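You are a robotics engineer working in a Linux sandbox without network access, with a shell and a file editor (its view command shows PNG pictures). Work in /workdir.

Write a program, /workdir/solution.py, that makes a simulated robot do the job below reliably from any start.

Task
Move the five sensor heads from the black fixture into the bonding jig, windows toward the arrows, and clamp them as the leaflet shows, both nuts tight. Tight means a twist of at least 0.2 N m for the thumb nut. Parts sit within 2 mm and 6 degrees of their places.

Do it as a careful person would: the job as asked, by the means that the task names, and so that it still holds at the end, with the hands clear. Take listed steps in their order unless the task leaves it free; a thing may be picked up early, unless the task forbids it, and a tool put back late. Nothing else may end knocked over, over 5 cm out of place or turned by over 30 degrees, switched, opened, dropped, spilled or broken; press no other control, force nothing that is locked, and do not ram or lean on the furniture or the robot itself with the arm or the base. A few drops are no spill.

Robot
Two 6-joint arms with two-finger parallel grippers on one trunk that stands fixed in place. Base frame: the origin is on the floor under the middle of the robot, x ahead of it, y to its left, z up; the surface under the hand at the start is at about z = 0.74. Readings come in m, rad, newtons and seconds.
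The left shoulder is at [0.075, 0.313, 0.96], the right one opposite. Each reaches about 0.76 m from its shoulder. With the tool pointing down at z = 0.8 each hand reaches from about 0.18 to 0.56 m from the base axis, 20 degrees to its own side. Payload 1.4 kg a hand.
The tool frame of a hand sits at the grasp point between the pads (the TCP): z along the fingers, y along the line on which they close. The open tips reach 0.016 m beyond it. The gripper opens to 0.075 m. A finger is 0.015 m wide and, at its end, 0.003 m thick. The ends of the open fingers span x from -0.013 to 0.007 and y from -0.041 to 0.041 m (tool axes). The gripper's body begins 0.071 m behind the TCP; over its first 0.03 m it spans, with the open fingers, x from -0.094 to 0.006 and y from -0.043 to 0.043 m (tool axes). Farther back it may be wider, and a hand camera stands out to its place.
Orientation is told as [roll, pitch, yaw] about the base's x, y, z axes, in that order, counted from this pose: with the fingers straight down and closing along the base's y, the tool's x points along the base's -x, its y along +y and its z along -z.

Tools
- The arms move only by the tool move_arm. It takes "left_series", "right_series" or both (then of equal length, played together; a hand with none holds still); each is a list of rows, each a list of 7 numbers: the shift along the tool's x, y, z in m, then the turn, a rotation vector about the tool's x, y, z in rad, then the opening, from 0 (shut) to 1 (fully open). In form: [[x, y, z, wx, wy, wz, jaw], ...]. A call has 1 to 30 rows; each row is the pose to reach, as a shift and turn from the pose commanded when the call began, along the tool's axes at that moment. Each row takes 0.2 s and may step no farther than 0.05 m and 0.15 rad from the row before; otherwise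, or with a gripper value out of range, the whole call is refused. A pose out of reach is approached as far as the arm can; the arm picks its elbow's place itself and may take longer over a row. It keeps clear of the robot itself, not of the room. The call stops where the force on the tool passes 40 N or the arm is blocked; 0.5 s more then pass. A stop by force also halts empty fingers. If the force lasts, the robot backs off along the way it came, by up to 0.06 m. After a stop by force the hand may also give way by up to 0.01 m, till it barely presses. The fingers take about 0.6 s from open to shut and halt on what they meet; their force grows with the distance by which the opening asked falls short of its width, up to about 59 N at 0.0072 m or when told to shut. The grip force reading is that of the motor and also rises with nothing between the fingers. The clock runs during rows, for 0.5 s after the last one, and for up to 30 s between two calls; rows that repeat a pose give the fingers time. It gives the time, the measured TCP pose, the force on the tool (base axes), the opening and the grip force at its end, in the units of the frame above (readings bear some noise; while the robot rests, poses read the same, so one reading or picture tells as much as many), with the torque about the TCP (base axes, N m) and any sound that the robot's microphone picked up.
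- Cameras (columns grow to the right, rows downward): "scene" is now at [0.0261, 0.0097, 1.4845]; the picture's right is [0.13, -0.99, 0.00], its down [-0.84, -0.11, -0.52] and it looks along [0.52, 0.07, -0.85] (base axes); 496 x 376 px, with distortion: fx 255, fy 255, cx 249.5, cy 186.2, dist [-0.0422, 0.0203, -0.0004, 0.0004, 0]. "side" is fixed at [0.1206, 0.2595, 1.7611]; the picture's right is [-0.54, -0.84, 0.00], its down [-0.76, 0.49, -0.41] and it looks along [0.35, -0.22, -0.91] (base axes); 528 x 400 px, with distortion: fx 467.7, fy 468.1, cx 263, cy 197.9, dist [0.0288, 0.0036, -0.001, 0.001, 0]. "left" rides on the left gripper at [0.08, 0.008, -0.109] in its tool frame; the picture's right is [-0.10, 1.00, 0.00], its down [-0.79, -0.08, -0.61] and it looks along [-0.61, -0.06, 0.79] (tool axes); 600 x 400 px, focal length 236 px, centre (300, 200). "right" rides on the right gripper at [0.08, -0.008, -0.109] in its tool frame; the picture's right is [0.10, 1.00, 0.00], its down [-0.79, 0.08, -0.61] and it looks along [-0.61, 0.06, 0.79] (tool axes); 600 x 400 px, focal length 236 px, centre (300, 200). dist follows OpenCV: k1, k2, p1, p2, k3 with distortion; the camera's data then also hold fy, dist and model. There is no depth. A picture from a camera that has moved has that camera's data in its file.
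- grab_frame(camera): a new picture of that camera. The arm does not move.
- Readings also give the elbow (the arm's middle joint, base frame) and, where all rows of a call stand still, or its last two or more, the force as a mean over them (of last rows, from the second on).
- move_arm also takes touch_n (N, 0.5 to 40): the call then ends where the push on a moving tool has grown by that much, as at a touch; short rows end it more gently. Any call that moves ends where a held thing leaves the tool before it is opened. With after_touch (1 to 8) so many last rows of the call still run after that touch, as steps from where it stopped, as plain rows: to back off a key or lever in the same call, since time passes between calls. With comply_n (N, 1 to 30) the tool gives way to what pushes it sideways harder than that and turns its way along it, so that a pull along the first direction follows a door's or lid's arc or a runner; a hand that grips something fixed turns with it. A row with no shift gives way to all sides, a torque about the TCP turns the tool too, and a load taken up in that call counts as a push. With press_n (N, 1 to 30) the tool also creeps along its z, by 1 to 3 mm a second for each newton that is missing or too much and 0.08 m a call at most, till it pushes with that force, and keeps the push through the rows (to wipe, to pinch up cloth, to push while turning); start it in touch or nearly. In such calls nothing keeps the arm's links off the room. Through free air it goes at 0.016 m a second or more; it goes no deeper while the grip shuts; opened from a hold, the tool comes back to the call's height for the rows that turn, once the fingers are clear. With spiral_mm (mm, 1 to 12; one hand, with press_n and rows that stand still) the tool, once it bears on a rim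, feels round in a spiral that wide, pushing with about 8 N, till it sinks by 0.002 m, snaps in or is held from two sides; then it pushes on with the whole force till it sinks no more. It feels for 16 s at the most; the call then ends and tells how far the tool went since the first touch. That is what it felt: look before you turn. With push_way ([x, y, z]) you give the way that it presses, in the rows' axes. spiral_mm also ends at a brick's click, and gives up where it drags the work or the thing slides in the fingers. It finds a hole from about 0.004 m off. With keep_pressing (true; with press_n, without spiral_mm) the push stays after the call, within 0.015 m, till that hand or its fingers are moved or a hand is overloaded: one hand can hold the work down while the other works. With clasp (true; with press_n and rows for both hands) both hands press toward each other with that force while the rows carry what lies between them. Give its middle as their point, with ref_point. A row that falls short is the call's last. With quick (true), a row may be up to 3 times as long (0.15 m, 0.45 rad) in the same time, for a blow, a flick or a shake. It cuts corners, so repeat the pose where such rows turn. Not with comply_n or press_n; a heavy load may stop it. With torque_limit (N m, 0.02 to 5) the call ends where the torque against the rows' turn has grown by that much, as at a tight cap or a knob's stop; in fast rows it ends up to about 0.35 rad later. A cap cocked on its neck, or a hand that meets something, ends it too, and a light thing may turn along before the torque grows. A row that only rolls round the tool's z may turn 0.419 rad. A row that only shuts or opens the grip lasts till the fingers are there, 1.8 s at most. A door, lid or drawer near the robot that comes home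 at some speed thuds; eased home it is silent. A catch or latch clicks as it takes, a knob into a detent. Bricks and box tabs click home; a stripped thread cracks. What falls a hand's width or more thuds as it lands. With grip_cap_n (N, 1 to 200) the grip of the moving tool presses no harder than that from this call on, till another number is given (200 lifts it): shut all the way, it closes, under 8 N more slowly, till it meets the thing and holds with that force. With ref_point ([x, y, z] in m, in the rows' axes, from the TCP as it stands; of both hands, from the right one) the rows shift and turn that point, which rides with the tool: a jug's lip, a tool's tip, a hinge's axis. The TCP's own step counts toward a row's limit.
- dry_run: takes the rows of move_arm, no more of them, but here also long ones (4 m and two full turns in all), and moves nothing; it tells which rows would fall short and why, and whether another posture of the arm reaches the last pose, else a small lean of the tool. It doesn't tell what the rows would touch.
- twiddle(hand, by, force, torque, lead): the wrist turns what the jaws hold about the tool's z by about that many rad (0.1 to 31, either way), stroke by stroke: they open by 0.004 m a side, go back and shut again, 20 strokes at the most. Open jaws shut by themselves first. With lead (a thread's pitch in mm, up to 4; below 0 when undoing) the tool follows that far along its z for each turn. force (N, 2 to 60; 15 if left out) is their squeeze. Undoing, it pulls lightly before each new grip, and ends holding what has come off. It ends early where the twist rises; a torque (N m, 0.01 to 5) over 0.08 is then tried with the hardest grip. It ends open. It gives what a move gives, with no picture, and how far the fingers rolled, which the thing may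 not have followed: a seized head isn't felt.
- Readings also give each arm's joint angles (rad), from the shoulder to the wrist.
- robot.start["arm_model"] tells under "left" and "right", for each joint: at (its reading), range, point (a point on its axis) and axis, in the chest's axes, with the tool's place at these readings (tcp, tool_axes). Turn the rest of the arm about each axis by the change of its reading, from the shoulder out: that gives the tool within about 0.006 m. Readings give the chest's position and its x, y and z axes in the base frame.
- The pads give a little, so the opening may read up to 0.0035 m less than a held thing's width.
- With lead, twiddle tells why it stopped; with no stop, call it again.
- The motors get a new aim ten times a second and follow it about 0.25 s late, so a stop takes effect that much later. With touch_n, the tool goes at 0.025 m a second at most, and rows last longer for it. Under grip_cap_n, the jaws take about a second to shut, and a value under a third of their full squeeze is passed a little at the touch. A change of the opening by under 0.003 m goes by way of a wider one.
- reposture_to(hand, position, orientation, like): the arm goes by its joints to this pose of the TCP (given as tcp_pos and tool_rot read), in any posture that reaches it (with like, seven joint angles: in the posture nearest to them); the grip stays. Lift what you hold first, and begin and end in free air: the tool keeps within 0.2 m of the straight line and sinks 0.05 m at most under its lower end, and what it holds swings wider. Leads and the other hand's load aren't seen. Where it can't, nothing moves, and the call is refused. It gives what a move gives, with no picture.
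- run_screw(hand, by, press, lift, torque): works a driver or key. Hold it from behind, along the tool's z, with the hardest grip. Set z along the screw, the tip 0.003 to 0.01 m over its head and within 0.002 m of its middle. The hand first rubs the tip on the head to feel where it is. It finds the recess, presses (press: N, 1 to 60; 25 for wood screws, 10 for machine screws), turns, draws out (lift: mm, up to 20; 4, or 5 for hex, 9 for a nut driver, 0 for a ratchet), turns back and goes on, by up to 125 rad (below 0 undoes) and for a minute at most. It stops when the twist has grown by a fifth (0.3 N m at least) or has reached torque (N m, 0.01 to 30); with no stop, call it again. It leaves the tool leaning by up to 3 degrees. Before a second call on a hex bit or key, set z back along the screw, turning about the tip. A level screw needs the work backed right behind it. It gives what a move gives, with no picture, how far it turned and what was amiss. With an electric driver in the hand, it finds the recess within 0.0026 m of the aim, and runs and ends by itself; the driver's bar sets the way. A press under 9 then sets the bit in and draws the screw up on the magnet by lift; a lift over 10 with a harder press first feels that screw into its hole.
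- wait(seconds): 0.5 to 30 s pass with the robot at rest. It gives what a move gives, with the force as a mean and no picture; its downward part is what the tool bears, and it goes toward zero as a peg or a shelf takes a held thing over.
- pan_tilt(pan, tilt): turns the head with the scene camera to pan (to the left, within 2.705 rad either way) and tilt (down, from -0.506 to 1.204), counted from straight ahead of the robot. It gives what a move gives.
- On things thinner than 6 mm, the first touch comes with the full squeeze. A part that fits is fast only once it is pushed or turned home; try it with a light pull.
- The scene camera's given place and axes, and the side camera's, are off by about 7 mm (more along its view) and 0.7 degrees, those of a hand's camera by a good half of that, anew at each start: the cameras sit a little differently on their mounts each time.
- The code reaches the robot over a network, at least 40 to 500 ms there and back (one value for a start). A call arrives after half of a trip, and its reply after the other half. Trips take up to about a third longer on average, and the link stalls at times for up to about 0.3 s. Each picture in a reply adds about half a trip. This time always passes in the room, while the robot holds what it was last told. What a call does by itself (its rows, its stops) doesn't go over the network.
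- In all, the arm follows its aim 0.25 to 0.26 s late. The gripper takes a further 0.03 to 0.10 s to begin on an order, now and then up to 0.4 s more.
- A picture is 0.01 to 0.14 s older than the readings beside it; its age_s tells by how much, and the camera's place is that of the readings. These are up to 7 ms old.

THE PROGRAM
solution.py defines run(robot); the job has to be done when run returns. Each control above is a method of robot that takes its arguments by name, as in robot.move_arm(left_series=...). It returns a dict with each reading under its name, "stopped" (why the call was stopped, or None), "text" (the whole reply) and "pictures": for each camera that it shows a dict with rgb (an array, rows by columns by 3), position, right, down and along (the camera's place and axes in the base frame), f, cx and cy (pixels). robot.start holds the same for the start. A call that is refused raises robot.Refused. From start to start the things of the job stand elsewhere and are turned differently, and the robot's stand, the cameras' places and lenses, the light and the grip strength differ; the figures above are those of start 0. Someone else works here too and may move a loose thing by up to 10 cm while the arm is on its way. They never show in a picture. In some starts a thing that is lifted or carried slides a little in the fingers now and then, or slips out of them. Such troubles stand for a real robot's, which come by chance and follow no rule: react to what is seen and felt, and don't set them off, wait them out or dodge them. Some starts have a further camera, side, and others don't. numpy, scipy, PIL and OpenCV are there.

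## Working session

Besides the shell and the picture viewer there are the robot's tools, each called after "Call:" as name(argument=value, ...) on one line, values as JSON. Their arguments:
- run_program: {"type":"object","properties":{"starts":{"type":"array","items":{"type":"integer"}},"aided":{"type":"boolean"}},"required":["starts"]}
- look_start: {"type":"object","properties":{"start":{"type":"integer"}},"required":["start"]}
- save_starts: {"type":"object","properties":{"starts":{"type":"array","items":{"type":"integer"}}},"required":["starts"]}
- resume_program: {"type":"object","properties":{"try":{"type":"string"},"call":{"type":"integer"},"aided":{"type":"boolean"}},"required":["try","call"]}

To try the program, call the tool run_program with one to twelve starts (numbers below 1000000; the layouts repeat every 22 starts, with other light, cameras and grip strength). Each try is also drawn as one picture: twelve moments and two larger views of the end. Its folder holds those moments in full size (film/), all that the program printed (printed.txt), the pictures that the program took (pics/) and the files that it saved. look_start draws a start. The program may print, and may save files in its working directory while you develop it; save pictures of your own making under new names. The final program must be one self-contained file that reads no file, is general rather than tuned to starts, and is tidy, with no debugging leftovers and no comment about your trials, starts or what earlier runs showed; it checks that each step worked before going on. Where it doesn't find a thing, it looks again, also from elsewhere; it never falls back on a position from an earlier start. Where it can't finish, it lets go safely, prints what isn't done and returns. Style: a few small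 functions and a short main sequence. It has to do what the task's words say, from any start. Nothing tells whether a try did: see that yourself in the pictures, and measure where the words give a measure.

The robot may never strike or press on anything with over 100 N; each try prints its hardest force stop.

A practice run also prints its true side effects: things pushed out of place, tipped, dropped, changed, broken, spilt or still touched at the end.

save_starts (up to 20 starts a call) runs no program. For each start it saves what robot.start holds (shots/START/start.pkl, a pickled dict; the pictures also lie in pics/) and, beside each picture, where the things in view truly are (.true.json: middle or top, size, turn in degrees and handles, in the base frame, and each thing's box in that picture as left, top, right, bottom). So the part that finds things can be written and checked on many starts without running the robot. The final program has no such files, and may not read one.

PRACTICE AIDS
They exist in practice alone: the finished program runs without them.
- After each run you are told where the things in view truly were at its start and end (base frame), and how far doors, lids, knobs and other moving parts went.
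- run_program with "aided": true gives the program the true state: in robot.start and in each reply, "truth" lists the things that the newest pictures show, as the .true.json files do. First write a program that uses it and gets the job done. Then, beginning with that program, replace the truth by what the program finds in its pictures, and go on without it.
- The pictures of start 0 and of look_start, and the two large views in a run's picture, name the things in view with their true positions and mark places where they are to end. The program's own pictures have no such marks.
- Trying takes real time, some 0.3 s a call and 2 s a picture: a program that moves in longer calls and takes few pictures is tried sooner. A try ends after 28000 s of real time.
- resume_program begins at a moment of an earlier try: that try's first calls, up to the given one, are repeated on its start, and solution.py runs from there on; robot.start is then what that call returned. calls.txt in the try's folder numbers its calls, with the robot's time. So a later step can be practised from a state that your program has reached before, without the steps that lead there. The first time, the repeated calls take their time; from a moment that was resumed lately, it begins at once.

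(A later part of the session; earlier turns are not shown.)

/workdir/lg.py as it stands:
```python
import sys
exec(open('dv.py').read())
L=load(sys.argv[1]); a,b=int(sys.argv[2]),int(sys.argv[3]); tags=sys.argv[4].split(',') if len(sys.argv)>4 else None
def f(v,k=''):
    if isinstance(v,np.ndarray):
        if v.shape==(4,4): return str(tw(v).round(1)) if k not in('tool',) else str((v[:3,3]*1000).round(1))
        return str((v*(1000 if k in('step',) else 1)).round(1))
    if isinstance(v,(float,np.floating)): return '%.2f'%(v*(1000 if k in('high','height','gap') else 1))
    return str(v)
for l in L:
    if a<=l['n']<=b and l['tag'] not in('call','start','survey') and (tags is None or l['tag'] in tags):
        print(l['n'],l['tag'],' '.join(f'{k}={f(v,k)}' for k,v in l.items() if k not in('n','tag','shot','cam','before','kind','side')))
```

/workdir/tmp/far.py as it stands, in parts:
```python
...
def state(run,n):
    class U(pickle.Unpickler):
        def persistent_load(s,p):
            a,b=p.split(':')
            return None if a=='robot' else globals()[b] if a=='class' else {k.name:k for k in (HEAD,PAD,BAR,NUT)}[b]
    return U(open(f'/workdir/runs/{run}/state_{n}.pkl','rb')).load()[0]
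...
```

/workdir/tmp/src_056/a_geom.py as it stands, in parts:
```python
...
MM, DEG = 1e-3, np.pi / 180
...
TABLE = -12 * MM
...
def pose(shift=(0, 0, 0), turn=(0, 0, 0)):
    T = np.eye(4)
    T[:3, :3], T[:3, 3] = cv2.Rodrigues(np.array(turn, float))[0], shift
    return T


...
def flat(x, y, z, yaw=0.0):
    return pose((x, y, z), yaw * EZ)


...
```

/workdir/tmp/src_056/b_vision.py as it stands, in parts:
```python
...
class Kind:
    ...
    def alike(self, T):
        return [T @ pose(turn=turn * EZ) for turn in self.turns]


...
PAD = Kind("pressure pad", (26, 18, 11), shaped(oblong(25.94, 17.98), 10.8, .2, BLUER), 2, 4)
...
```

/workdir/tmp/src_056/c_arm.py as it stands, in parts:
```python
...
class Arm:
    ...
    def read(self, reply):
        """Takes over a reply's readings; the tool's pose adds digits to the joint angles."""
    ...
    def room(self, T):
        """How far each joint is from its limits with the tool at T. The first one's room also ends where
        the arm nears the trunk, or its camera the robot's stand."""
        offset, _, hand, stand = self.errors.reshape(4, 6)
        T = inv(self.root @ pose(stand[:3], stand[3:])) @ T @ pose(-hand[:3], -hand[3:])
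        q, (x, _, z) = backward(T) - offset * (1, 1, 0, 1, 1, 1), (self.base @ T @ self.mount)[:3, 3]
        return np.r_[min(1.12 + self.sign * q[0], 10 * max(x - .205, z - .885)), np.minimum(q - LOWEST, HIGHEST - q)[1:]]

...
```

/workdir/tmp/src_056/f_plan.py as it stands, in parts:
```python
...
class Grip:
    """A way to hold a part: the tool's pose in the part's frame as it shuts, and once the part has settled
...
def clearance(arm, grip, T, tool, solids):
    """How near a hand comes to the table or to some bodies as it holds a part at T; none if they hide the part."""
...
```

Call:
run_program(starts=[132,133,134,135,136,137,138,139,140,141,142], aided=false)

```text
start 132: the program ran to its end; ended at 2306 s after 945 calls; force stops 0; side effects: none; picture: runs/056_start132/film.png
truly, at the start (base frame, m): sensor head middle [0.52, 0.363, 0.779], turned -90.0 degrees; pressure pad middle [0.369, -0.23, 0.745], turned -71.0 degrees; sensor head middle [0.52, 0.324, 0.779], turned -90.0 degrees; pressure pad middle [0.394, -0.082, 0.745], turned 91.0 degrees; sensor head middle [0.52, 0.285, 0.779], turned -90.0 degrees; pressure pad middle [0.405, 0.021, 0.745], turned -106.0 degrees; sensor head middle [0.52, 0.246, 0.779], turned -90.0 degrees; pressure pad middle [0.658, -0.19, 0.745], turned 4.0 degrees; sensor head middle [0.52, 0.207, 0.779], turned -90.0 degrees; pressure pad middle [0.402, -0.14, 0.745], turned -145.0 degrees; clamp bar middle [0.625, 0.263, 0.745], turned 75.0 degrees; thumb nut middle [0.638, 0.033, 0.747], turned 29.0 degrees; thumb nut middle [0.406, -0.027, 0.747], turned -137.0 degrees; kitting tray middle [0.505, -0.305, 0.744], turned -90.0 degrees
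truly, at the end (base frame, m): sensor head middle [0.5, 0.072, 0.761], turned 0.0 degrees; pressure pad middle [0.5, 0.072, 0.767], turned 0.0 degrees; sensor head middle [0.5, 0.036, 0.761], turned 0.0 degrees; pressure pad middle [0.5, -0.036, 0.767], turned 0.0 degrees; sensor head middle [0.5, 0.0, 0.761], turned 0.0 degrees; pressure pad middle [0.5, 0.0, 0.767], turned 180.0 degrees; sensor head middle [0.5, -0.036, 0.761], turned 0.0 degrees; pressure pad middle [0.5, -0.072, 0.767], turned 0.0 degrees; sensor head middle [0.5, -0.072, 0.761], turned 0.0 degrees; pressure pad middle [0.5, 0.036, 0.767], turned 180.0 degrees; clamp bar middle [0.5, 0.001, 0.779], turned -90.0 degrees; thumb nut middle [0.5, 0.108, 0.791], turned -31.0 degrees; thumb nut middle [0.5, -0.108, 0.791], turned 163.0 degrees
Done: five sensor heads are clamped in the jig, and both nuts are tight.

start 133: the program ran to its end; ended at 2328 s after 1016 calls; force stops 0; side effects: none; picture: runs/056_start133/film.png
truly, at the start (base frame, m): sensor head middle [0.57, 0.363, 0.779], turned -90.0 degrees; pressure pad middle [0.44, 0.002, 0.745], turned -19.0 degrees; sensor head middle [0.57, 0.324, 0.779], turned -90.0 degrees; pressure pad middle [0.704, -0.029, 0.745], turned -81.0 degrees; sensor head middle [0.57, 0.285, 0.779], turned -90.0 degrees; pressure pad middle [0.461, -0.247, 0.745], turned 63.0 degrees; sensor head middle [0.57, 0.246, 0.779], turned -90.0 degrees; pressure pad middle [0.545, -0.223, 0.749], turned 83.0 degrees; sensor head middle [0.57, 0.207, 0.779], turned -90.0 degrees; pressure pad middle [0.56, -0.366, 0.749], turned -46.0 degrees; clamp bar middle [0.648, 0.037, 0.745], turned -85.0 degrees; thumb nut middle [0.661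, -0.127, 0.747], turned 128.0 degrees; thumb nut middle [0.384, -0.114, 0.747], turned -159.0 degrees; kitting tray middle [0.575, -0.321, 0.744], turned -92.0 degrees
truly, at the end (base frame, m): sensor head middle [0.55, 0.072, 0.761], turned 0.0 degrees; pressure pad middle [0.55, -0.072, 0.767], turned 0.0 degrees; sensor head middle [0.55, 0.036, 0.761], turned 0.0 degrees; pressure pad middle [0.704, -0.029, 0.745], turned -81.0 degrees; sensor head middle [0.55, 0.0, 0.761], turned 0.0 degrees; pressure pad middle [0.55, 0.0, 0.767], turned 0.0 degrees; sensor head middle [0.55, -0.036, 0.761], turned 0.0 degrees; pressure pad middle [0.55, -0.036, 0.767], turned 0.0 degrees; sensor head middle [0.55, -0.072, 0.761], turned 0.0 degrees; pressure pad middle [0.55, 0.036, 0.767], turned -1.0 degrees; clamp bar middle [0.364, 0.042, 0.745], turned -70.0 degrees; thumb nut middle [0.661, -0.127, 0.747], turned 128.0 degrees; thumb nut middle [0.384, -0.114, 0.747], turned -159.0 degrees
T 601 the pressure pad is not where it was
T 648 the pressure pad is not where it was
T 695 the pressure pad is not where it was
T 742 the pressure pad is not where it was
T 789 the pressure pad is not where it was
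T 836 the pressure pad is not where it was
T 883 the pressure pad is not where it was
T 930 the pressure pad is not where it was
T 977 the pressure pad is not where it was
Not done (no pressure pad comes to its seat): 1 x pressure pad not in place; 1 x clamp bar not in place; 2 x thumb nut not in place; the nuts are not both tight.

start 134: the program ran to its end; ended at 1918 s after 983 calls; force stops 0; side effects: none; picture: runs/056_start134/film.png
truly, at the start (base frame, m): sensor head middle [0.52, 0.463, 0.779], turned -90.0 degrees; pressure pad middle [0.265, -0.097, 0.745], turned 159.0 degrees; sensor head middle [0.52, 0.424, 0.779], turned -90.0 degrees; pressure pad middle [0.62, 0.082, 0.745], turned -101.0 degrees; sensor head middle [0.52, 0.385, 0.779], turned -90.0 degrees; pressure pad middle [0.583, -0.045, 0.745], turned 147.0 degrees; sensor head middle [0.52, 0.346, 0.779], turned -90.0 degrees; pressure pad middle [0.635, -0.007, 0.745], turned 130.0 degrees; sensor head middle [0.52, 0.307, 0.779], turned -90.0 degrees; pressure pad middle [0.312, -0.001, 0.745], turned -102.0 degrees; clamp bar middle [0.364, 0.323, 0.745], turned -92.0 degrees; thumb nut middle [0.673, -0.181, 0.747], turned -60.0 degrees; thumb nut middle [0.34, 0.086, 0.747], turned 134.0 degrees; kitting tray middle [0.505, -0.205, 0.744], turned -90.0 degrees
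truly, at the end (base frame, m): sensor head middle [0.5, 0.172, 0.761], turned 0.0 degrees; pressure pad middle [0.5, 0.172, 0.767], turned -180.0 degrees; sensor head middle [0.5, 0.136, 0.761], turned 0.0 degrees; pressure pad middle [0.5, 0.1, 0.767], turned 180.0 degrees; sensor head middle [0.5, 0.1, 0.761], turned 0.0 degrees; pressure pad middle [0.5, 0.136, 0.767], turned -179.0 degrees; sensor head middle [0.5, 0.064, 0.761], turned 0.0 degrees; pressure pad middle [0.5, 0.028, 0.767], turned -180.0 degrees; sensor head middle [0.5, 0.028, 0.761], turned 0.0 degrees; pressure pad middle [0.5, 0.064, 0.767], turned 0.0 degrees; clamp bar middle [0.5, 0.101, 0.779], turned 90.0 degrees; thumb nut middle [0.5, -0.008, 0.791], turned -110.0 degrees; thumb nut middle [0.5, 0.208, 0.791], turned 115.0 degrees
Done: five sensor heads are clamped in the jig, and both nuts are tight.

start 135: the program ran to its end; ended at 2184 s after 1010 calls; force stops 0; side effects: none; picture: runs/056_start135/film.png
truly, at the start (base frame, m): sensor head middle [0.52, 0.363, 0.779], turned -90.0 degrees; pressure pad middle [0.376, -0.001, 0.745], turned 119.0 degrees; sensor head middle [0.52, 0.324, 0.779], turned -90.0 degrees; pressure pad middle [0.686, -0.162, 0.745], turned -143.0 degrees; sensor head middle [0.52, 0.285, 0.779], turned -90.0 degrees; pressure pad middle [0.319, -0.207, 0.745], turned 70.0 degrees; sensor head middle [0.52, 0.246, 0.779], turned -90.0 degrees; pressure pad middle [0.644, -0.191, 0.745], turned -83.0 degrees; sensor head middle [0.529, 0.174, 0.757], turned -177.0 degrees; pressure pad middle [0.348, -0.116, 0.745], turned 149.0 degrees; clamp bar middle [0.593, -0.035, 0.745], turned -83.0 degrees; thumb nut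 middle [0.452, -0.261, 0.751], turned 59.0 degrees; thumb nut middle [0.526, -0.461, 0.747], turned -22.0 degrees; kitting tray middle [0.505, -0.305, 0.744], turned -90.0 degrees
truly, at the end (base frame, m): sensor head middle [0.5, 0.072, 0.761], turned 0.0 degrees; pressure pad middle [0.5, -0.036, 0.767], turned 0.0 degrees; sensor head middle [0.5, 0.036, 0.761], turned 0.0 degrees; pressure pad middle [0.5, -0.072, 0.767], turned 180.0 degrees; sensor head middle [0.5, 0.0, 0.761], turned 0.0 degrees; pressure pad middle [0.5, 0.036, 0.767], turned 0.0 degrees; sensor head middle [0.5, -0.036, 0.761], turned 0.0 degrees; pressure pad middle [0.5, 0.072, 0.767], turned 0.0 degrees; sensor head middle [0.5, -0.072, 0.761], turned 0.0 degrees; pressure pad middle [0.5, 0.0, 0.767], turned 180.0 degrees; clamp bar middle [0.5, 0.0, 0.779], turned -90.0 degrees; thumb nut middle [0.5, -0.108, 0.791], turned 68.0 degrees; thumb nut middle [0.5, 0.108, 0.791], turned 9.0 degrees; kitting tray middle [0.505, -0.305, 0.744], turned -90.0 degrees
T 109 the sensor head is not where it was
Done: five sensor heads are clamped in the jig, and both nuts are tight.

start 136: the program ran to its end; ended at 2291 s after 1010 calls; force stops 0; side effects: none; picture: runs/056_start136/film.png
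truly, at the start (base frame, m): sensor head middle [0.52, 0.513, 0.779], turned -90.0 degrees; pressure pad middle [0.694, -0.198, 0.745], turned -131.0 degrees; sensor head middle [0.52, 0.474, 0.779], turned -90.0 degrees; pressure pad middle [0.403, 0.237, 0.745], turned 153.0 degrees; sensor head middle [0.52, 0.435, 0.779], turned -90.0 degrees; pressure pad middle [0.485, -0.132, 0.749], turned -157.0 degrees; sensor head middle [0.52, 0.396, 0.779], turned -90.0 degrees; pressure pad middle [0.462, -0.097, 0.749], turned -75.0 degrees; sensor head middle [0.52, 0.357, 0.779], turned -90.0 degrees; pressure pad middle [0.423, -0.06, 0.749], turned -151.0 degrees; clamp bar middle [0.579, 0.062, 0.745], turned -91.0 degrees; thumb nut middle [0.411, -0.013, 0.751], turned 110.0 degrees; thumb nut middle [0.355, -0.04, 0.751], turned 137.0 degrees; kitting tray middle [0.387, -0.073, 0.744], turned -57.0 degrees
truly, at the end (base frame, m): sensor head middle [0.5, 0.222, 0.761], turned 0.0 degrees; pressure pad middle [0.5, 0.078, 0.767], turned 0.0 degrees; sensor head middle [0.5, 0.186, 0.761], turned 0.0 degrees; pressure pad middle [0.5, 0.114, 0.767], turned 180.0 degrees; sensor head middle [0.5, 0.15, 0.761], turned 0.0 degrees; pressure pad middle [0.5, 0.222, 0.767], turned -180.0 degrees; sensor head middle [0.5, 0.114, 0.761], turned 0.0 degrees; pressure pad middle [0.5, 0.186, 0.767], turned 0.0 degrees; sensor head middle [0.5, 0.078, 0.761], turned 0.0 degrees; pressure pad middle [0.5, 0.15, 0.767], turned -180.0 degrees; clamp bar middle [0.5, 0.151, 0.779], turned -90.0 degrees; thumb nut middle [0.5, 0.042, 0.791], turned 16.0 degrees; thumb nut middle [0.5, 0.258, 0.791], turned 160.0 degrees
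Done: five sensor heads are clamped in the jig, and both nuts are tight.

start 137: the program ran to its end; ended at 2107 s after 988 calls; force stops 0; side effects: none; picture: runs/056_start137/film.png
truly, at the start (base frame, m): sensor head middle [0.52, 0.413, 0.779], turned -90.0 degrees; pressure pad middle [0.59, -0.431, 0.745], turned 108.0 degrees; sensor head middle [0.52, 0.374, 0.779], turned -90.0 degrees; pressure pad middle [0.404, 0.148, 0.745], turned 165.0 degrees; sensor head middle [0.52, 0.335, 0.779], turned -90.0 degrees; pressure pad middle [0.276, -0.274, 0.745], turned -132.0 degrees; sensor head middle [0.52, 0.296, 0.779], turned -90.0 degrees; pressure pad middle [0.385, -0.034, 0.745], turned -1.0 degrees; sensor head middle [0.52, 0.257, 0.779], turned -90.0 degrees; pressure pad middle [0.357, -0.348, 0.745], turned 132.0 degrees; clamp bar middle [0.623, 0.184, 0.745], turned -64.0 degrees; thumb nut middle [0.636, -0.109, 0.747], turned 93.0 degrees; thumb nut middle [0.564, -0.213, 0.751], turned -51.0 degrees; kitting tray middle [0.505, -0.255, 0.744], turned -90.0 degrees
truly, at the end (base frame, m): sensor head middle [0.5, 0.122, 0.761], turned 0.0 degrees; pressure pad middle [0.5, 0.122, 0.767], turned -180.0 degrees; sensor head middle [0.5, 0.086, 0.761], turned 0.0 degrees; pressure pad middle [0.5, 0.014, 0.767], turned -180.0 degrees; sensor head middle [0.5, 0.05, 0.761], turned 0.0 degrees; pressure pad middle [0.5, 0.051, 0.767], turned -180.0 degrees; sensor head middle [0.5, 0.014, 0.761], turned 0.0 degrees; pressure pad middle [0.5, -0.022, 0.767], turned 0.0 degrees; sensor head middle [0.5, -0.022, 0.761], turned 0.0 degrees; pressure pad middle [0.5, 0.087, 0.767], turned 180.0 degrees;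 clamp bar middle [0.5, 0.051, 0.779], turned -90.0 degrees; thumb nut middle [0.5, 0.158, 0.791], turned 115.0 degrees; thumb nut middle [0.5, -0.058, 0.791], turned -59.0 degrees
Done: five sensor heads are clamped in the jig, and both nuts are tight.

start 138: the program ran to its end; ended at 2294 s after 1142 calls; force stops 0; side effects: none; picture: runs/056_start138/film.png
truly, at the start (base frame, m): sensor head middle [0.52, 0.413, 0.779], turned -90.0 degrees; pressure pad middle [0.396, -0.339, 0.745], turned -31.0 degrees; sensor head middle [0.52, 0.374, 0.779], turned -90.0 degrees; pressure pad middle [0.61, -0.174, 0.749], turned 152.0 degrees; sensor head middle [0.52, 0.335, 0.779], turned -90.0 degrees; pressure pad middle [0.47, -0.326, 0.749], turned -136.0 degrees; sensor head middle [0.52, 0.296, 0.779], turned -90.0 degrees; pressure pad middle [0.391, 0.021, 0.745], turned -77.0 degrees; sensor head middle [0.52, 0.257, 0.779], turned -90.0 degrees; pressure pad middle [0.396, -0.46, 0.745], turned -18.0 degrees; clamp bar middle [0.675, 0.332, 0.745], turned 29.0 degrees; thumb nut middle [0.621, -0.036, 0.747], turned 123.0 degrees; thumb nut middle [0.298, -0.077, 0.747], turned -16.0 degrees; kitting tray middle [0.523, -0.25, 0.744], turned -112.0 degrees
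truly, at the end (base frame, m): sensor head middle [0.5, 0.122, 0.761], turned 0.0 degrees; pressure pad middle [0.5, 0.086, 0.767], turned 0.0 degrees; sensor head middle [0.5, 0.086, 0.761], turned 0.0 degrees; pressure pad middle [0.5, 0.014, 0.767], turned 180.0 degrees; sensor head middle [0.5, 0.05, 0.761], turned 0.0 degrees; pressure pad middle [0.5, 0.05, 0.767], turned -180.0 degrees; sensor head middle [0.5, 0.014, 0.761], turned 0.0 degrees; pressure pad middle [0.5, -0.022, 0.767], turned -180.0 degrees; sensor head middle [0.5, -0.022, 0.761], turned 0.0 degrees; pressure pad middle [0.5, 0.122, 0.767], turned 0.0 degrees; clamp bar middle [0.499, 0.05, 0.779], turned -90.0 degrees; thumb nut middle [0.5, 0.158, 0.791], turned 143.0 degrees; thumb nut middle [0.5, -0.058, 0.791], turned -82.0 degrees
T 148 STRAY sensor head [  -7.   -35.8    3.    -0.    -0.  -177.2] True
T 148 the sensor head does not sit right
T 162 STRAY sensor head [  -7.5  -35.7    3.    -0.    -0.  -177.5] True
T 205 the sensor head is not where it was
Done: five sensor heads are clamped in the jig, and both nuts are tight.

start 139: the program ran to its end; ended at 1896 s after 968 calls; force stops 0; side effects: none; picture: runs/056_start139/film.png
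truly, at the start (base frame, m): sensor head middle [0.52, 0.313, 0.779], turned -90.0 degrees; pressure pad middle [0.434, -0.11, 0.745], turned 44.0 degrees; sensor head middle [0.52, 0.274, 0.779], turned -90.0 degrees; pressure pad middle [0.617, -0.183, 0.745], turned -133.0 degrees; sensor head middle [0.52, 0.235, 0.779], turned -90.0 degrees; pressure pad middle [0.382, -0.076, 0.745], turned 116.0 degrees; sensor head middle [0.52, 0.196, 0.779], turned -90.0 degrees; pressure pad middle [0.289, -0.415, 0.745], turned 41.0 degrees; sensor head middle [0.52, 0.157, 0.779], turned -90.0 degrees; pressure pad middle [0.599, -0.259, 0.745], turned 25.0 degrees; clamp bar middle [0.336, -0.134, 0.745], turned -89.0 degrees; thumb nut middle [0.645, -0.128, 0.747], turned -21.0 degrees; thumb nut middle [0.459, -0.303, 0.751], turned -61.0 degrees; kitting tray middle [0.505, -0.355, 0.744], turned -90.0 degrees
truly, at the end (base frame, m): sensor head middle [0.5, 0.022, 0.761], turned 0.0 degrees; pressure pad middle [0.5, -0.122, 0.767], turned 1.0 degrees; sensor head middle [0.5, -0.014, 0.761], turned 0.0 degrees; pressure pad middle [0.5, -0.05, 0.767], turned -180.0 degrees; sensor head middle [0.5, -0.05, 0.761], turned 0.0 degrees; pressure pad middle [0.5, -0.086, 0.767], turned 0.0 degrees; sensor head middle [0.5, -0.086, 0.761], turned 0.0 degrees; pressure pad middle [0.5, 0.022, 0.767], turned 0.0 degrees; sensor head middle [0.5, -0.122, 0.761], turned 0.0 degrees; pressure pad middle [0.5, -0.014, 0.767], turned 0.0 degrees; clamp bar middle [0.5, -0.05, 0.779], turned -90.0 degrees; thumb nut middle [0.5, 0.058, 0.791], turned -30.0 degrees; thumb nut middle [0.5, -0.158, 0.791], turned -82.0 degrees; kitting tray middle [0.505, -0.355, 0.744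], turned -90.0 degrees
Done: five sensor heads are clamped in the jig, and both nuts are tight.

start 140: the program ran to its end; ended at 2443 s after 1298 calls; force stops 0; side effects: none; picture: runs/056_start140/film.png
truly, at the start (base frame, m): sensor head middle [0.57, 0.363, 0.779], turned -90.0 degrees; pressure pad middle [0.454, 0.044, 0.745], turned 177.0 degrees; sensor head middle [0.57, 0.324, 0.779], turned -90.0 degrees; pressure pad middle [0.45, -0.073, 0.745], turned 167.0 degrees; sensor head middle [0.57, 0.285, 0.779], turned -90.0 degrees; pressure pad middle [0.707, -0.119, 0.745], turned 0.0 degrees; sensor head middle [0.57, 0.246, 0.779], turned -90.0 degrees; pressure pad middle [0.374, -0.405, 0.745], turned 7.0 degrees; sensor head middle [0.57, 0.207, 0.779], turned -90.0 degrees; pressure pad middle [0.388, -0.151, 0.745], turned 178.0 degrees; clamp bar middle [0.632, 0.133, 0.745], turned -93.0 degrees; thumb nut middle [0.711, -0.218, 0.747], turned -130.0 degrees; kitting tray middle [0.554, -0.278, 0.744], turned -93.0 degrees
truly, at the end (base frame, m): sensor head middle [0.55, 0.072, 0.761], turned 0.0 degrees; pressure pad middle [0.55, 0.0, 0.767], turned 180.0 degrees; sensor head middle [0.55, 0.036, 0.761], turned 0.0 degrees; pressure pad middle [0.55, -0.072, 0.767], turned 180.0 degrees; sensor head middle [0.55, 0.0, 0.761], turned 0.0 degrees; pressure pad middle [0.55, -0.036, 0.767], turned 0.0 degrees; sensor head middle [0.55, -0.036, 0.761], turned 0.0 degrees; pressure pad middle [0.55, 0.072, 0.767], turned 0.0 degrees; sensor head middle [0.55, -0.072, 0.761], turned 0.0 degrees; pressure pad middle [0.55, 0.036, 0.767], turned 180.0 degrees; clamp bar middle [0.549, -0.001, 0.779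], turned -90.0 degrees; thumb nut middle [0.55, 0.108, 0.791], turned 88.0 degrees; thumb nut middle [0.55, -0.108, 0.791], turned -148.0 degrees
Done: five sensor heads are clamped in the jig, and both nuts are tight.

start 141: the program ran to its end; ended at 2041 s after 1073 calls; force stops 0; side effects: none; picture: runs/056_start141/film.png
truly, at the start (base frame, m): sensor head middle [0.52, 0.413, 0.779], turned -90.0 degrees; pressure pad middle [0.597, 0.031, 0.745], turned 116.0 degrees; sensor head middle [0.52, 0.374, 0.779], turned -90.0 degrees; pressure pad middle [0.317, -0.273, 0.745], turned 116.0 degrees; sensor head middle [0.52, 0.335, 0.779], turned -90.0 degrees; pressure pad middle [0.619, -0.059, 0.745], turned 92.0 degrees; sensor head middle [0.52, 0.296, 0.779], turned -90.0 degrees; pressure pad middle [0.496, -0.206, 0.749], turned -166.0 degrees; sensor head middle [0.52, 0.257, 0.779], turned -90.0 degrees; pressure pad middle [0.575, -0.356, 0.749], turned -158.0 degrees; clamp bar middle [0.382, 0.133, 0.745], turned 85.0 degrees; thumb nut middle [0.527, -0.425, 0.749], turned 71.0 degrees; thumb nut middle [0.512, -0.254, 0.751], turned 34.0 degrees; kitting tray middle [0.517, -0.292, 0.744], turned -84.0 degrees
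truly, at the end (base frame, m): pressure pad middle [0.5, -0.022, 0.767], turned -180.0 degrees; sensor head middle [0.5, 0.086, 0.761], turned 0.0 degrees; pressure pad middle [0.5, 0.087, 0.767], turned 180.0 degrees; sensor head middle [0.5, 0.05, 0.761], turned 0.0 degrees; pressure pad middle [0.5, 0.015, 0.767], turned 180.0 degrees; sensor head middle [0.5, 0.014, 0.761], turned 0.0 degrees; pressure pad middle [0.5, 0.05, 0.767], turned 180.0 degrees; sensor head middle [0.5, -0.022, 0.761], turned 0.0 degrees; pressure pad middle [0.5, 0.122, 0.767], turned 180.0 degrees; clamp bar middle [0.5, 0.051, 0.779], turned 90.0 degrees; thumb nut middle [0.5, 0.158, 0.791], turned 123.0 degrees; thumb nut middle [0.5, -0.058, 0.791], turned 25.0 degrees
Done: five sensor heads are clamped in the jig, and both nuts are tight.

start 142: the program ran to its end; ended at 1803 s after 930 calls; force stops 0; side effects: none; picture: runs/056_start142/film.png
truly, at the start (base frame, m): sensor head middle [0.52, 0.313, 0.779], turned -90.0 degrees; pressure pad middle [0.388, -0.442, 0.745], turned -102.0 degrees; sensor head middle [0.52, 0.274, 0.779], turned -90.0 degrees; pressure pad middle [0.457, -0.304, 0.749], turned -56.0 degrees; sensor head middle [0.52, 0.235, 0.779], turned -90.0 degrees; pressure pad middle [0.531, -0.216, 0.745], turned 85.0 degrees; sensor head middle [0.52, 0.196, 0.779], turned -90.0 degrees; pressure pad middle [0.262, -0.16, 0.745], turned 116.0 degrees; sensor head middle [0.52, 0.157, 0.779], turned -90.0 degrees; pressure pad middle [0.64, -0.211, 0.745], turned 33.0 degrees; clamp bar middle [0.581, -0.063, 0.745], turned -97.0 degrees; thumb nut middle [0.397, -0.14, 0.747], turned 179.0 degrees; thumb nut middle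 [0.382, 0.014, 0.747], turned -57.0 degrees; kitting tray middle [0.506, -0.374, 0.744], turned -91.0 degrees
truly, at the end (base frame, m): sensor head middle [0.5, 0.022, 0.761], turned 0.0 degrees; pressure pad middle [0.5, 0.022, 0.767], turned 0.0 degrees; sensor head middle [0.5, -0.014, 0.761], turned 0.0 degrees; pressure pad middle [0.5, -0.05, 0.767], turned 0.0 degrees; sensor head middle [0.5, -0.05, 0.761], turned 0.0 degrees; pressure pad middle [0.5, -0.085, 0.767], turned 0.0 degrees; sensor head middle [0.5, -0.086, 0.761], turned 0.0 degrees; pressure pad middle [0.5, -0.121, 0.767], turned 0.0 degrees; sensor head middle [0.5, -0.122, 0.761], turned 0.0 degrees; pressure pad middle [0.5, -0.014, 0.767], turned 0.0 degrees; clamp bar middle [0.5, -0.05, 0.779], turned -90.0 degrees; thumb nut middle [0.5, -0.158, 0.791], turned 125.0 degrees; thumb nut middle [0.5, 0.058, 0.791], turned -77.0 degrees; kitting tray middle [0.506, -0.374, 0.744], turned -91.0 degrees
Done: five sensor heads are clamped in the jig, and both nuts are tight.
```

```bash
cd /workdir && python3 lg.py 056_start133 0 700 plan,early,skip,trouble,lie,survey 2>&1 | cut -c1-220 | head -60; python3 lg.py 056_start133 590 602 locate,look,leaning 2>&1 | cut -c1-220; cat tmp/v.py
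```

```text
38 early what=clamp bar at=[ 98.   37.3 -12.    0.    0.   94.6] now=9.18 later=9.18
38 plan what=clamp bar at=[ 98.   37.3 -12.    0.    0.   94.6] arm=left grip=y0 l35 r16 a-54 to=[-190.   40.  -12.    0.    0.  -70.] cost=9.18
60 early what=thumb nut at=[ 110.2 -127.3  -12.     0.     0.   178.6] now=3.02 later=3.02
62 early what=pressure pad at=[153.9 -29.8 -12.    0.    0.  -80.7] now=30.00 later=30.00
68 plan what=sensor head at=[ 19.8 207.3  22.1  -0.   -0.  -90. ] arm=left grip=y0 l15 r8 a0 to=[-220.    0.  -12.    0.    0.   45.] cost=1.72
102 plan what=sensor head at=[-220.5   -2.7  -12.     0.     0.    43.7] arm=right grip=y0 l25 r0 a0 to=[  0.  -72.    3.8   0.    0.    0. ] cost=0.28
143 plan what=sensor head at=[ 19.8 246.6  22.1   0.    0.  -89.8] arm=left grip=y180 l20 r-8 a0 to=[-220.    0.  -12.    0.    0.   45.] cost=1.73
169 plan what=sensor head at=[-214.9    2.3  -12.     0.     0.    45.4] arm=right grip=y0 l25 r0 a0 to=[  0.  -36.    3.8   0.    0.    0. ] cost=0.51
206 plan what=sensor head at=[ 19.7 285.7  22.1   0.    0.  -89.4] arm=left grip=y0 l30 r8 a0 to=[0.  0.  3.8 0.  0.  0. ] cost=2.19
270 plan what=sensor head at=[ 19.5 324.7  22.1  -0.   -0.  -90.3] arm=left grip=y0 l25 r8 a0 to=[ 0.  36.   3.8  0.   0.   0. ] cost=1.73
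333 plan what=sensor head at=[ 22.3 362.9  22.1  -0.   -0.  -90.8] arm=left grip=y0 l20 r8 a0 to=[ 0.  72.   3.8  0.   0.   0. ] cost=1.76
377 plan what=pressure pad at=[-110.1    2.5  -12.     0.     0.   -19.5] arm=right grip=y0 l25 r0 a0 to=[  0.  -72.    9.8   0.    0.    0. ] cost=0.39
450 plan what=pressure pad at=[  -5.1 -223.    -8.    -0.    -0.   -97.2] arm=right grip=y0 l25 r0 a0 to=[  0.  -36.    9.8   0.    0.    0. ] cost=0.74
502 plan what=pressure pad at=[ -88.4 -247.6  -12.     0.     0.    63.4] arm=right grip=y0 l30 r0 a0 to=[0.  0.  9.8 0.  0.  0. ] cost=1.20
549 skip why=no hand can take the pressure pad where it lies
551 plan what=pressure pad at=[  11.5 -368.2   -8.     0.     0.   133.9] arm=right grip=y0 l35 r0 a0 to=[ 0.  36.   9.8  0.   0.   0. ] cost=2.23
597 skip why=no hand can take the pressure pad where it lies
599 lie share=0.37 T=[-166.5 -112.8  -12.    -0.     0.   -88.1] swap=False best=0.55 top=[ 0. -1.  0.]
599 lie share=0.34 T=[-168.2 -111.9  -12.1    0.     0.   -26.4] swap=False best=0.55 top=[ 0. -0. -1.]
599 lie share=0.40 T=[-169.  -114.4  -12.1    0.     0.  -176.6] swap=False best=0.55 top=[1. 0. 0.]
599 skip why=the pressure pad is not where it was
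601 lie share=0.37 T=[ 103.7 -128.3  -12.3    0.    -0.  -124.5] swap=True best=0.55 top=[ 0. -1.  0.]
601 lie share=0.46 T=[ 112.3 -124.9  -12.     0.     0.   -90.2] swap=False best=0.55 top=[ 0. -0. -1.]
601 lie share=0.33 T=[ 105.9 -128.   -12.3    0.    -0.   -29. ] swap=False best=0.55 top=[1. 0. 0.]
601 skip why=the pressure pad is not where it was
601 trouble why=the pressure pad is not where it was
636 early what=thumb nut at=[ 110.  -127.2  -12.     0.     0.   178.3] now=2.96 later=2.96
638 early what=pressure pad at=[154.1 -29.5 -12.    0.    0.  -80.6] now=30.00 later=30.00
644 skip why=no hand can take the pressure pad where it lies
646 lie share=0.43 T=[-165.5 -114.7  -12.     0.    -0.   -58.2] swap=True best=0.55 top=[ 0. -1.  0.]
646 lie share=0.37 T=[-164.5 -112.6  -12.1   -0.    -0.   -48.3] swap=False best=0.55 top=[ 0. -0. -1.]
646 lie share=0.37 T=[-168.9 -114.3  -11.9    0.    -0.  -178. ] swap=False best=0.55 top=[1. 0. 0.]
646 skip why=the pressure pad is not where it was
648 lie share=0.38 T=[ 109.7 -126.7  -12.1   -0.    -0.   -78.9] swap=True best=0.55 top=[ 0. -1.  0.]
648 lie share=0.46 T=[ 112.2 -126.   -12.    -0.     0.   -74. ] swap=False best=0.55 top=[ 0. -0. -1.]
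648 lie share=0.37 T=[ 102.6 -130.   -12.2    0.    -0.   -10.9] swap=False best=0.55 top=[1. 0. 0.]
648 skip why=the pressure pad is not where it was
648 trouble why=the pressure pad is not where it was
683 early what=thumb nut at=[ 110.2 -127.3  -12.     0.     0.   179.9] now=2.96 later=2.96
685 early what=pressure pad at=[153.9 -29.6 -12.    0.    0.  -79.8] now=30.00 later=30.00
691 skip why=no hand can take the pressure pad where it lies
693 lie share=0.32 T=[-166.5 -113.2  -12.    -0.     0.   -60.9] swap=False best=0.55 top=[ 0. -1.  0.]
693 lie share=0.33 T=[-165.7 -113.6  -12.2   -0.    -0.  -105.4] swap=False best=0.55 top=[ 0. -0. -1.]
693 lie share=0.39 T=[-169.6 -114.8  -12.1   -0.     0.  -148.7] swap=False best=0.55 top=[1. 0. 0.]
693 skip why=the pressure pad is not where it was
695 lie share=0.38 T=[ 109.4 -126.9  -12.1   -0.     0.   -78.9] swap=True best=0.55 top=[ 0. -1.  0.]
695 lie share=0.47 T=[ 112.8 -125.   -12.     0.    -0.   -87.7] swap=False best=0.55 top=[ 0. -0. -1.]
695 lie share=0.37 T=[ 102.6 -128.   -12.4    0.    -0.    -6.6] swap=False best=0.55 top=[1. 0. 0.]
695 skip why=the pressure pad is not where it was
695 trouble why=the pressure pad is not where it was
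591 look tool=[-7.3 27.2 75.6] gap=74.90 fixed=True share=0.91 count=292
591 locate T=[ 0.1 36.3  9.8 -0.   0.  -0.3] share=0.98
597 look tool=[ 61.7 -55.8  92.8] gap=74.90 fixed=True share=0.93 count=149
597 locate T=[154.1 -29.6 -12.    0.   -0.  -80.6] share=0.94
599 look tool=[-157.4 -108.2   79.6] gap=74.90 fixed=True share=0.92 count=129
599 leaning flat=0.33 better=0.43 tilt=8.80
599 locate T=[-164.9 -112.5  -12.    -0.    -0.   -46.9] share=0.33
601 look tool=[  64.1 -137.5   98.4] gap=74.90 fixed=True share=0.89 count=143
601 leaning flat=0.46 better=0.50 tilt=13.69
601 locate T=[ 112.6 -126.9  -12.     0.     0.   -61.2] share=0.46
import sys
exec(open('dv.py').read())
L=load(sys.argv[1]); ns=[int(x) for x in sys.argv[2].split(',')]; K={k.name:k for k in(HEAD,PAD,NUT,BAR)}; ims=[]
box=eval(sys.argv[3]) if len(sys.argv)>3 else None; sc=int(sys.argv[4]) if len(sys.argv)>4 else 2
for n in ns:
    ls=[l for l in L if l['n']==n and l['tag'] in('inhand','locate')]; lk=[l for l in L if l['n']==n and l['tag']=='look'][-1]
    p=Picture(lk['shot'],lk['cam'],[solid(apply(lk['tool'],p)) for p in(*fingers(lk['gap']),PALM)])
    im=overlay(p,[(JIG_EDGES,np.eye(4))]+[(K[l['kind']].edges,l['T']) for l in ls[-1:] if l['T'] is not None],sc,None,gamma=.8)
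    if box: im=im[box[1]*sc:box[3]*sc,box[0]*sc:box[2]*sc].copy()
    ims.append(label(im,str(n)))
mont(ims,'tmp/a.png',max(1,1500//ims[0].shape[1]))
```

```bash
cd /workdir && cat tmp/far.py | head -30; ls runs/056_start133 | grep state | sort -t_ -k2 -n | head -5; python3 lg.py 047_start111 0 120 plan,early 2>&1 | cut -c1-200 | head; cat tmp/s6.py
```

```text
exec(open('dv.py').read())
def state(run,n):
    class U(pickle.Unpickler):
        def persistent_load(s,p):
            a,b=p.split(':')
            return None if a=='robot' else globals()[b] if a=='class' else {k.name:k for k in (HEAD,PAD,BAR,NUT)}[b]
    return U(open(f'/workdir/runs/{run}/state_{n}.pkl','rb')).load()[0]
if __name__=='__main__' and sys.argv[0].endswith('far.py'):
    b=state('030_start30',573); th=Thing(PAD,flat(.163,-.064,TABLE,np.pi),False); b.loose=[t for t in b.loose if t.pose[0,3]<.1]
    solids=b.solids(th); arm=b.arms[1]; print(arm.root[:3,3])
    res=[]
    for yaw,lean,roll,along,hi in itertools.product((0,90),range(30,80,5),range(-40,41,8),(0,-5,-9),(0,3)):
        g=Grip(PAD,yaw*DEG,lean*DEG,roll*DEG,along*MM,hi*MM)
        for T in PAD.alike(th.pose):
            r=arm.room(T@g.take)
            if r.min()>.0: res.append((round(r.min(),3),yaw,lean,roll,along,hi,r.argmin(),round(clearance(arm,g,T,g.take,solids)*1000,1)))
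    res.sort(reverse=True)
    for r in [r for r in res if r[-1]>0][:15]: print(*r)
    print(len(res),res[:5])
state_55.pkl
state_60.pkl
state_62.pkl
state_96.pkl
state_137.pkl
38 early what=clamp bar at=[ 98.   37.2 -12.    0.    0.   94.6] now=8.54 later=8.54
38 plan what=clamp bar at=[ 98.   37.2 -12.    0.    0.   94.6] arm=left grip=y0 l35 r16 a-54 to=[-190.   40.  -12.    0.    0.  -70.] cost=8.54
63 early what=thumb nut at=[ 110.3 -127.2  -12.    -0.    -0.  -178.1] now=2.97 later=2.97
65 early what=pressure pad at=[154.1 -29.6 -12.    0.    0.  -80.4] now=16.23 later=30.00
65 plan what=pressure pad at=[154.1 -29.6 -12.    0.    0.  -80.4] arm=right grip=y90 l50 r8 a-9 to=[-220.  -40.  -12.    0.    0.    0.] cost=16.23
85 plan what=sensor head at=[ 19.6 207.3  22.2   0.    0.  -89.8] arm=left grip=y0 l20 r8 a0 to=[-130.   80.  -12.    0.    0.    0.] cost=1.37
105 plan what=sensor head at=[-127.6   77.9  -12.     0.     0.     0.5] arm=right grip=y0 l25 r0 a0 to=[  0.  -72.    3.8   0.    0.    0. ] cost=0.39
exec(open('dv.py').read())
D=pickle.load(open('tmp/D.pkl','rb')); K={k.name:k for k in(HEAD,PAD,NUT,BAR)}
print(len(FINGER_DOTS),0)
class R0: pass
f=lambda m:'NONE' if m.arm is None else '%.1f%s y%d l%d r%d a%d'%(m.cost,m.arm.side[0],round(m.grip.yaw/DEG),round(m.grip.lean/DEG),round(m.grip.roll/DEG),round(m.grip.along*1000))
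for s,d in D.items():
    r=R0(); r.start=d['start']; b=Bench.__new__(Bench); b.arms=[Arm(r,x) for x in('left','right')]; b.on_jig=[]
    for a in b.arms: a.root=inv(d['jig'])@a.base
    b.scenery=Scenery(TopView(Picture(d['scene'],d['cam'])))
    b.loose=[Thing(K[t['name']],inv(d['jig'])@flat(*t['centre'][:2],t['centre'][2]-t['size'][2]/2,t['yaw']*DEG),False) for t in d['truth'] if t['name'] in K]
    out='%d'%(s-22); t0=time.time()
    for t in sorted(b.loose,key=lambda t:t.kind is not BAR):
        spots=list(itertools.islice(free_spots(b,t),8)); m=Move(b.arms,t.kind,t.pose,spots,b.solids(t))
        if m.cost>3.5: out+=' | %s(%.0f,%.0f) %s'%(t.kind.name.split()[-1],*t.pose[:2,3]*1000,f(m))
        if t.kind is BAR and m.arm: t.pose=m.target
    print(out,'%.0fs'%(time.time()-t0))
```

View /workdir/runs/056_start133/film.png

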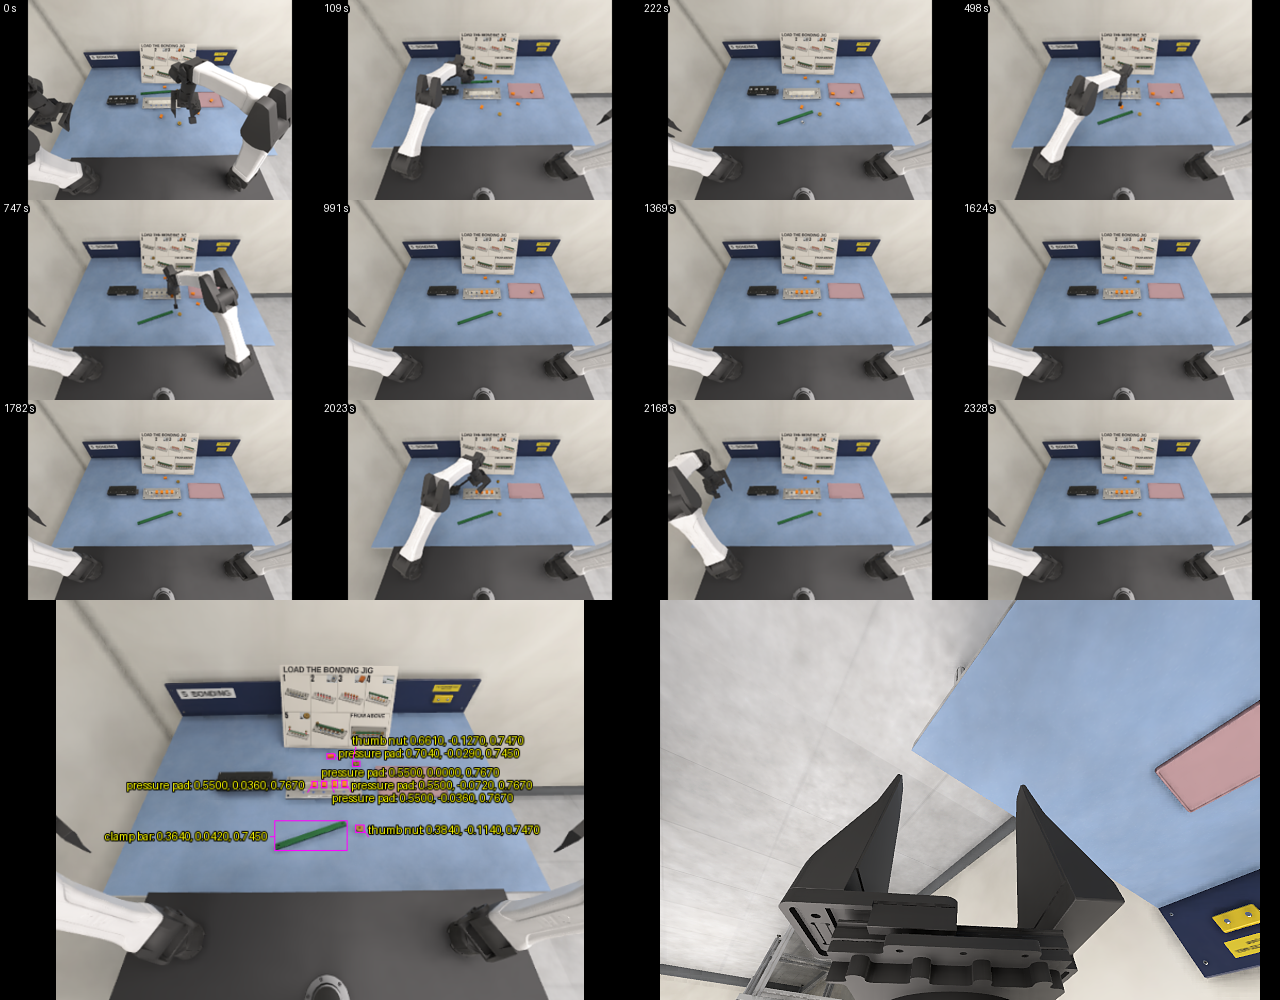

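```bash
cd /workdir && cat > tmp/far2.py <<'EOF'
exec(open('tmp/far.py').read().split("if __name__")[0])
for run,n in (('056_start133',60),('047_start111',63)):
    try: b=state(run,n)
    except Exception as e: print(e); continue
    th=[t for t in b.loose if t.kind is PAD and t.pose[0,3]>.14][0]; th.pose=flat(.154,-.0296,TABLE,-80.6*DEG); th.rough=False
    solids=b.solids(th); arm=b.arms[1]; print(run,'root',arm.root[:3,3]*1000,'off',arm.errors[:6]*1000,'stand',arm.errors[18:]*1000,'hand',arm.errors[12:18]*1000)
    print('leaflet',(b.scenery.leaflet[0]*1000).round().tolist())
    res=[]
    for yaw,lean,roll,along,hi in itertools.product((0,90),range(35,70,2),range(-24,25,4),(0,-5,-7,-9),(0,3)):
        g=Grip(PAD,yaw*DEG,lean*DEG,roll*DEG,along*MM,hi*MM)
        if g.overlap<1.9*MM: continue
        for T in PAD.alike(th.pose):
            r=arm.room(T@g.take)
            if r.min()>.041:
                cl=[clearance(arm,g,T,g.take,[s])*1000 for s in solids]
                res.append((round(r.min(),3),yaw,lean,roll,along,hi,'j',r.argmin(),'clear',round(min(cl),1),np.argmin(cl),'cost %.1f'%g.cost))
    res.sort(reverse=True)
    for r in [r for r in res if r[9]>0][:12]: print(*r)
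    print(len(res)); 
    for r in [r for r in res if -3<r[9]<=0][:8]: print('  ',*r)
EOF
ls runs/047_start111 | grep state | sort -t_ -k2 -n | head -3; python3 tmp/far2.py
```

```text
state_58.pkl
state_63.pkl
state_79.pkl
056_start133 root [-489.1  -288.11  208.  ] off [ 0.2  -0.82  4.83 12.19 14.23 60.49] stand [-0.5  -8.32  0.72 -1.65 -2.41  1.38] hand [-1.52  0.12  0.65 -4.99  3.19  9.34]
leaflet [[187.0, -266.0, -12.0], [204.0, 163.0, -12.0], [377.0, -274.0, -12.0], [394.0, 155.0, -12.0], [277.0, -270.0, 258.0], [294.0, 159.0, 258.0]]
526
   0.355 90 55 8 -9 3 j 2 clear -1.4 2 cost 14.0
   0.333 90 55 8 -7 3 j 2 clear -1.4 2 cost 13.5
   0.321 90 55 4 -9 3 j 2 clear -0.9 2 cost 13.2
   0.31 90 55 8 -5 3 j 2 clear -1.4 2 cost 13.1
   0.298 90 55 4 -7 3 j 2 clear -0.9 2 cost 12.7
   0.284 90 55 0 -9 3 j 2 clear -1.8 2 cost 12.9
   0.274 90 55 4 -5 3 j 2 clear -0.9 2 cost 12.3
   0.259 90 55 0 -7 3 j 2 clear -1.8 2 cost 12.5
047_start111 root [-498.6  -305.73  208.  ] off [ 0.19  0.77  4.98 11.47 11.74 69.05] stand [12.27  3.28  0.42 -1.67 -5.61  1.32] hand [-1.42  0.4   0.48 -2.54  5.    8.91]
leaflet [[187.0, -264.0, -12.0], [209.0, 163.0, -12.0], [377.0, -273.0, -12.0], [399.0, 154.0, -12.0], [277.0, -268.0, 258.0], [299.0, 159.0, 258.0]]
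0.168 90 49 12 -9 0 j 2 clear 0.1 1 cost 10.3
0.137 90 49 12 -7 0 j 2 clear 0.1 1 cost 9.8
0.118 90 49 8 -9 3 j 2 clear 3.9 1 cost 11.9
0.117 90 49 8 -9 0 j 2 clear 0.9 1 cost 8.9
0.11 90 47 16 -9 0 j 2 clear 4.0 1 cost 11.5
0.103 90 49 12 -5 0 j 2 clear 0.1 1 cost 9.4
0.084 90 49 8 -7 3 j 2 clear 3.9 1 cost 11.5
0.082 90 49 8 -7 0 j 2 clear 0.9 1 cost 8.5
0.075 90 47 16 -7 0 j 2 clear 4.0 1 cost 11.1
0.057 90 49 4 -9 3 j 2 clear 4.5 1 cost 11.1
0.056 90 49 4 -9 0 j 2 clear 1.5 1 cost 8.1
0.054 90 47 12 -9 0 j 2 clear 4.9 1 cost 9.7
534
   0.424 90 57 8 -9 3 j 2 clear -1.9 2 cost 14.7
   0.404 90 57 8 -7 3 j 2 clear -1.9 2 cost 14.3
   0.393 90 57 4 -9 3 j 2 clear -1.6 2 cost 13.9
   0.383 90 57 8 -5 3 j 2 clear -1.9 2 cost 13.8
   0.372 90 57 4 -7 3 j 2 clear -1.6 2 cost 13.5
   0.36 90 57 0 -9 3 j 2 clear -2.5 2 cost 13.7
   0.351 90 57 4 -5 3 j 2 clear -1.6 2 cost 13.0
   0.338 90 57 0 -7 3 j 2 clear -2.5 2 cost 13.2
```

```bash
cd /workdir && cat > tmp/far2.py <<'EOF'
exec(open('tmp/far.py').read().split("if __name__")[0])
for run,n in (('056_start133',60),):
    b=state(run,n)
    th=[t for t in b.loose if t.kind is PAD and t.pose[0,3]>.14][0]; th.pose=flat(.154,-.0296,TABLE,-80.6*DEG); th.rough=False
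    solids=b.solids(th); arm=b.arms[1]
    sc=b.scenery; print(len(sc.blocks),len(sc.rims),[(t.kind.name,(t.pose[:3,3]*1000).round().tolist(),t.rough) for t in b.loose if t is not th])
    for a in ((90,49,8,-9,3),(90,50,8,-9,0),(90,47,16,-9,0),(90,45,20,-9,0),(90,50,4,-9,3)):
        g=Grip(PAD,*(np.array(a[:3])*DEG),*(np.array(a[3:])*MM))
        for T in PAD.alike(th.pose):
            r=arm.room(T@g.take)
            if r.min()>-.2:
                cl=np.array([clearance(arm,g,T,g.take,[s])*1000 for s in solids])
                print(a,r.round(2),[(int(k),round(cl[k],1)) for k in np.argsort(cl)[:3]], 'overlap %.1f'%(g.overlap*1000))
EOF
python3 tmp/far2.py
```

```text
9 4 [('thumb nut', [-165.0, -113.0, -12.0], True), ('pressure pad', [-109.0, 4.0, -12.0], True), ('pressure pad', [-88.0, -247.0, -12.0], True), ('pressure pad', [-4.0, -222.0, -8.0], True), ('pressure pad', [12.0, -368.0, -8.0], True), ('thumb nut', [110.0, -127.0, -12.0], False), ('clamp bar', [-187.0, 42.0, -4.0], True), ('sensor head', [21.0, 325.0, 22.0], True), ('sensor head', [23.0, 208.0, 22.0], True), ('sensor head', [22.0, 246.0, 22.0], True), ('sensor head', [22.0, 286.0, 22.0], True), ('sensor head', [22.0, 364.0, 22.0], True)]
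(90, 49, 8, -9, 3) [0.71 0.62 0.1  1.31 1.42 1.85] [(1, np.float64(-0.6)), (0, np.float64(3.4)), (2, np.float64(15.4))] overlap 2.0
(90, 50, 8, -9, 0) [0.7  0.64 0.15 1.36 1.41 1.85] [(0, np.float64(-2.2)), (1, np.float64(0.3)), (2, np.float64(9.8))] overlap 5.0
(90, 47, 16, -9, 0) [0.74 0.61 0.09 1.3  1.45 1.77] [(1, np.float64(-0.4)), (0, np.float64(3.6)), (2, np.float64(13.0))] overlap 3.1
(90, 45, 20, -9, 0) [0.77 0.59 0.04 1.26 1.38 1.73] [(1, np.float64(3.5)), (0, np.float64(7.5)), (2, np.float64(10.8))] overlap 1.6
(90, 50, 4, -9, 3) [0.69 0.62 0.1  1.32 1.36 1.89] [(1, np.float64(-2.0)), (0, np.float64(1.4)), (2, np.float64(13.4))] overlap 3.5
```

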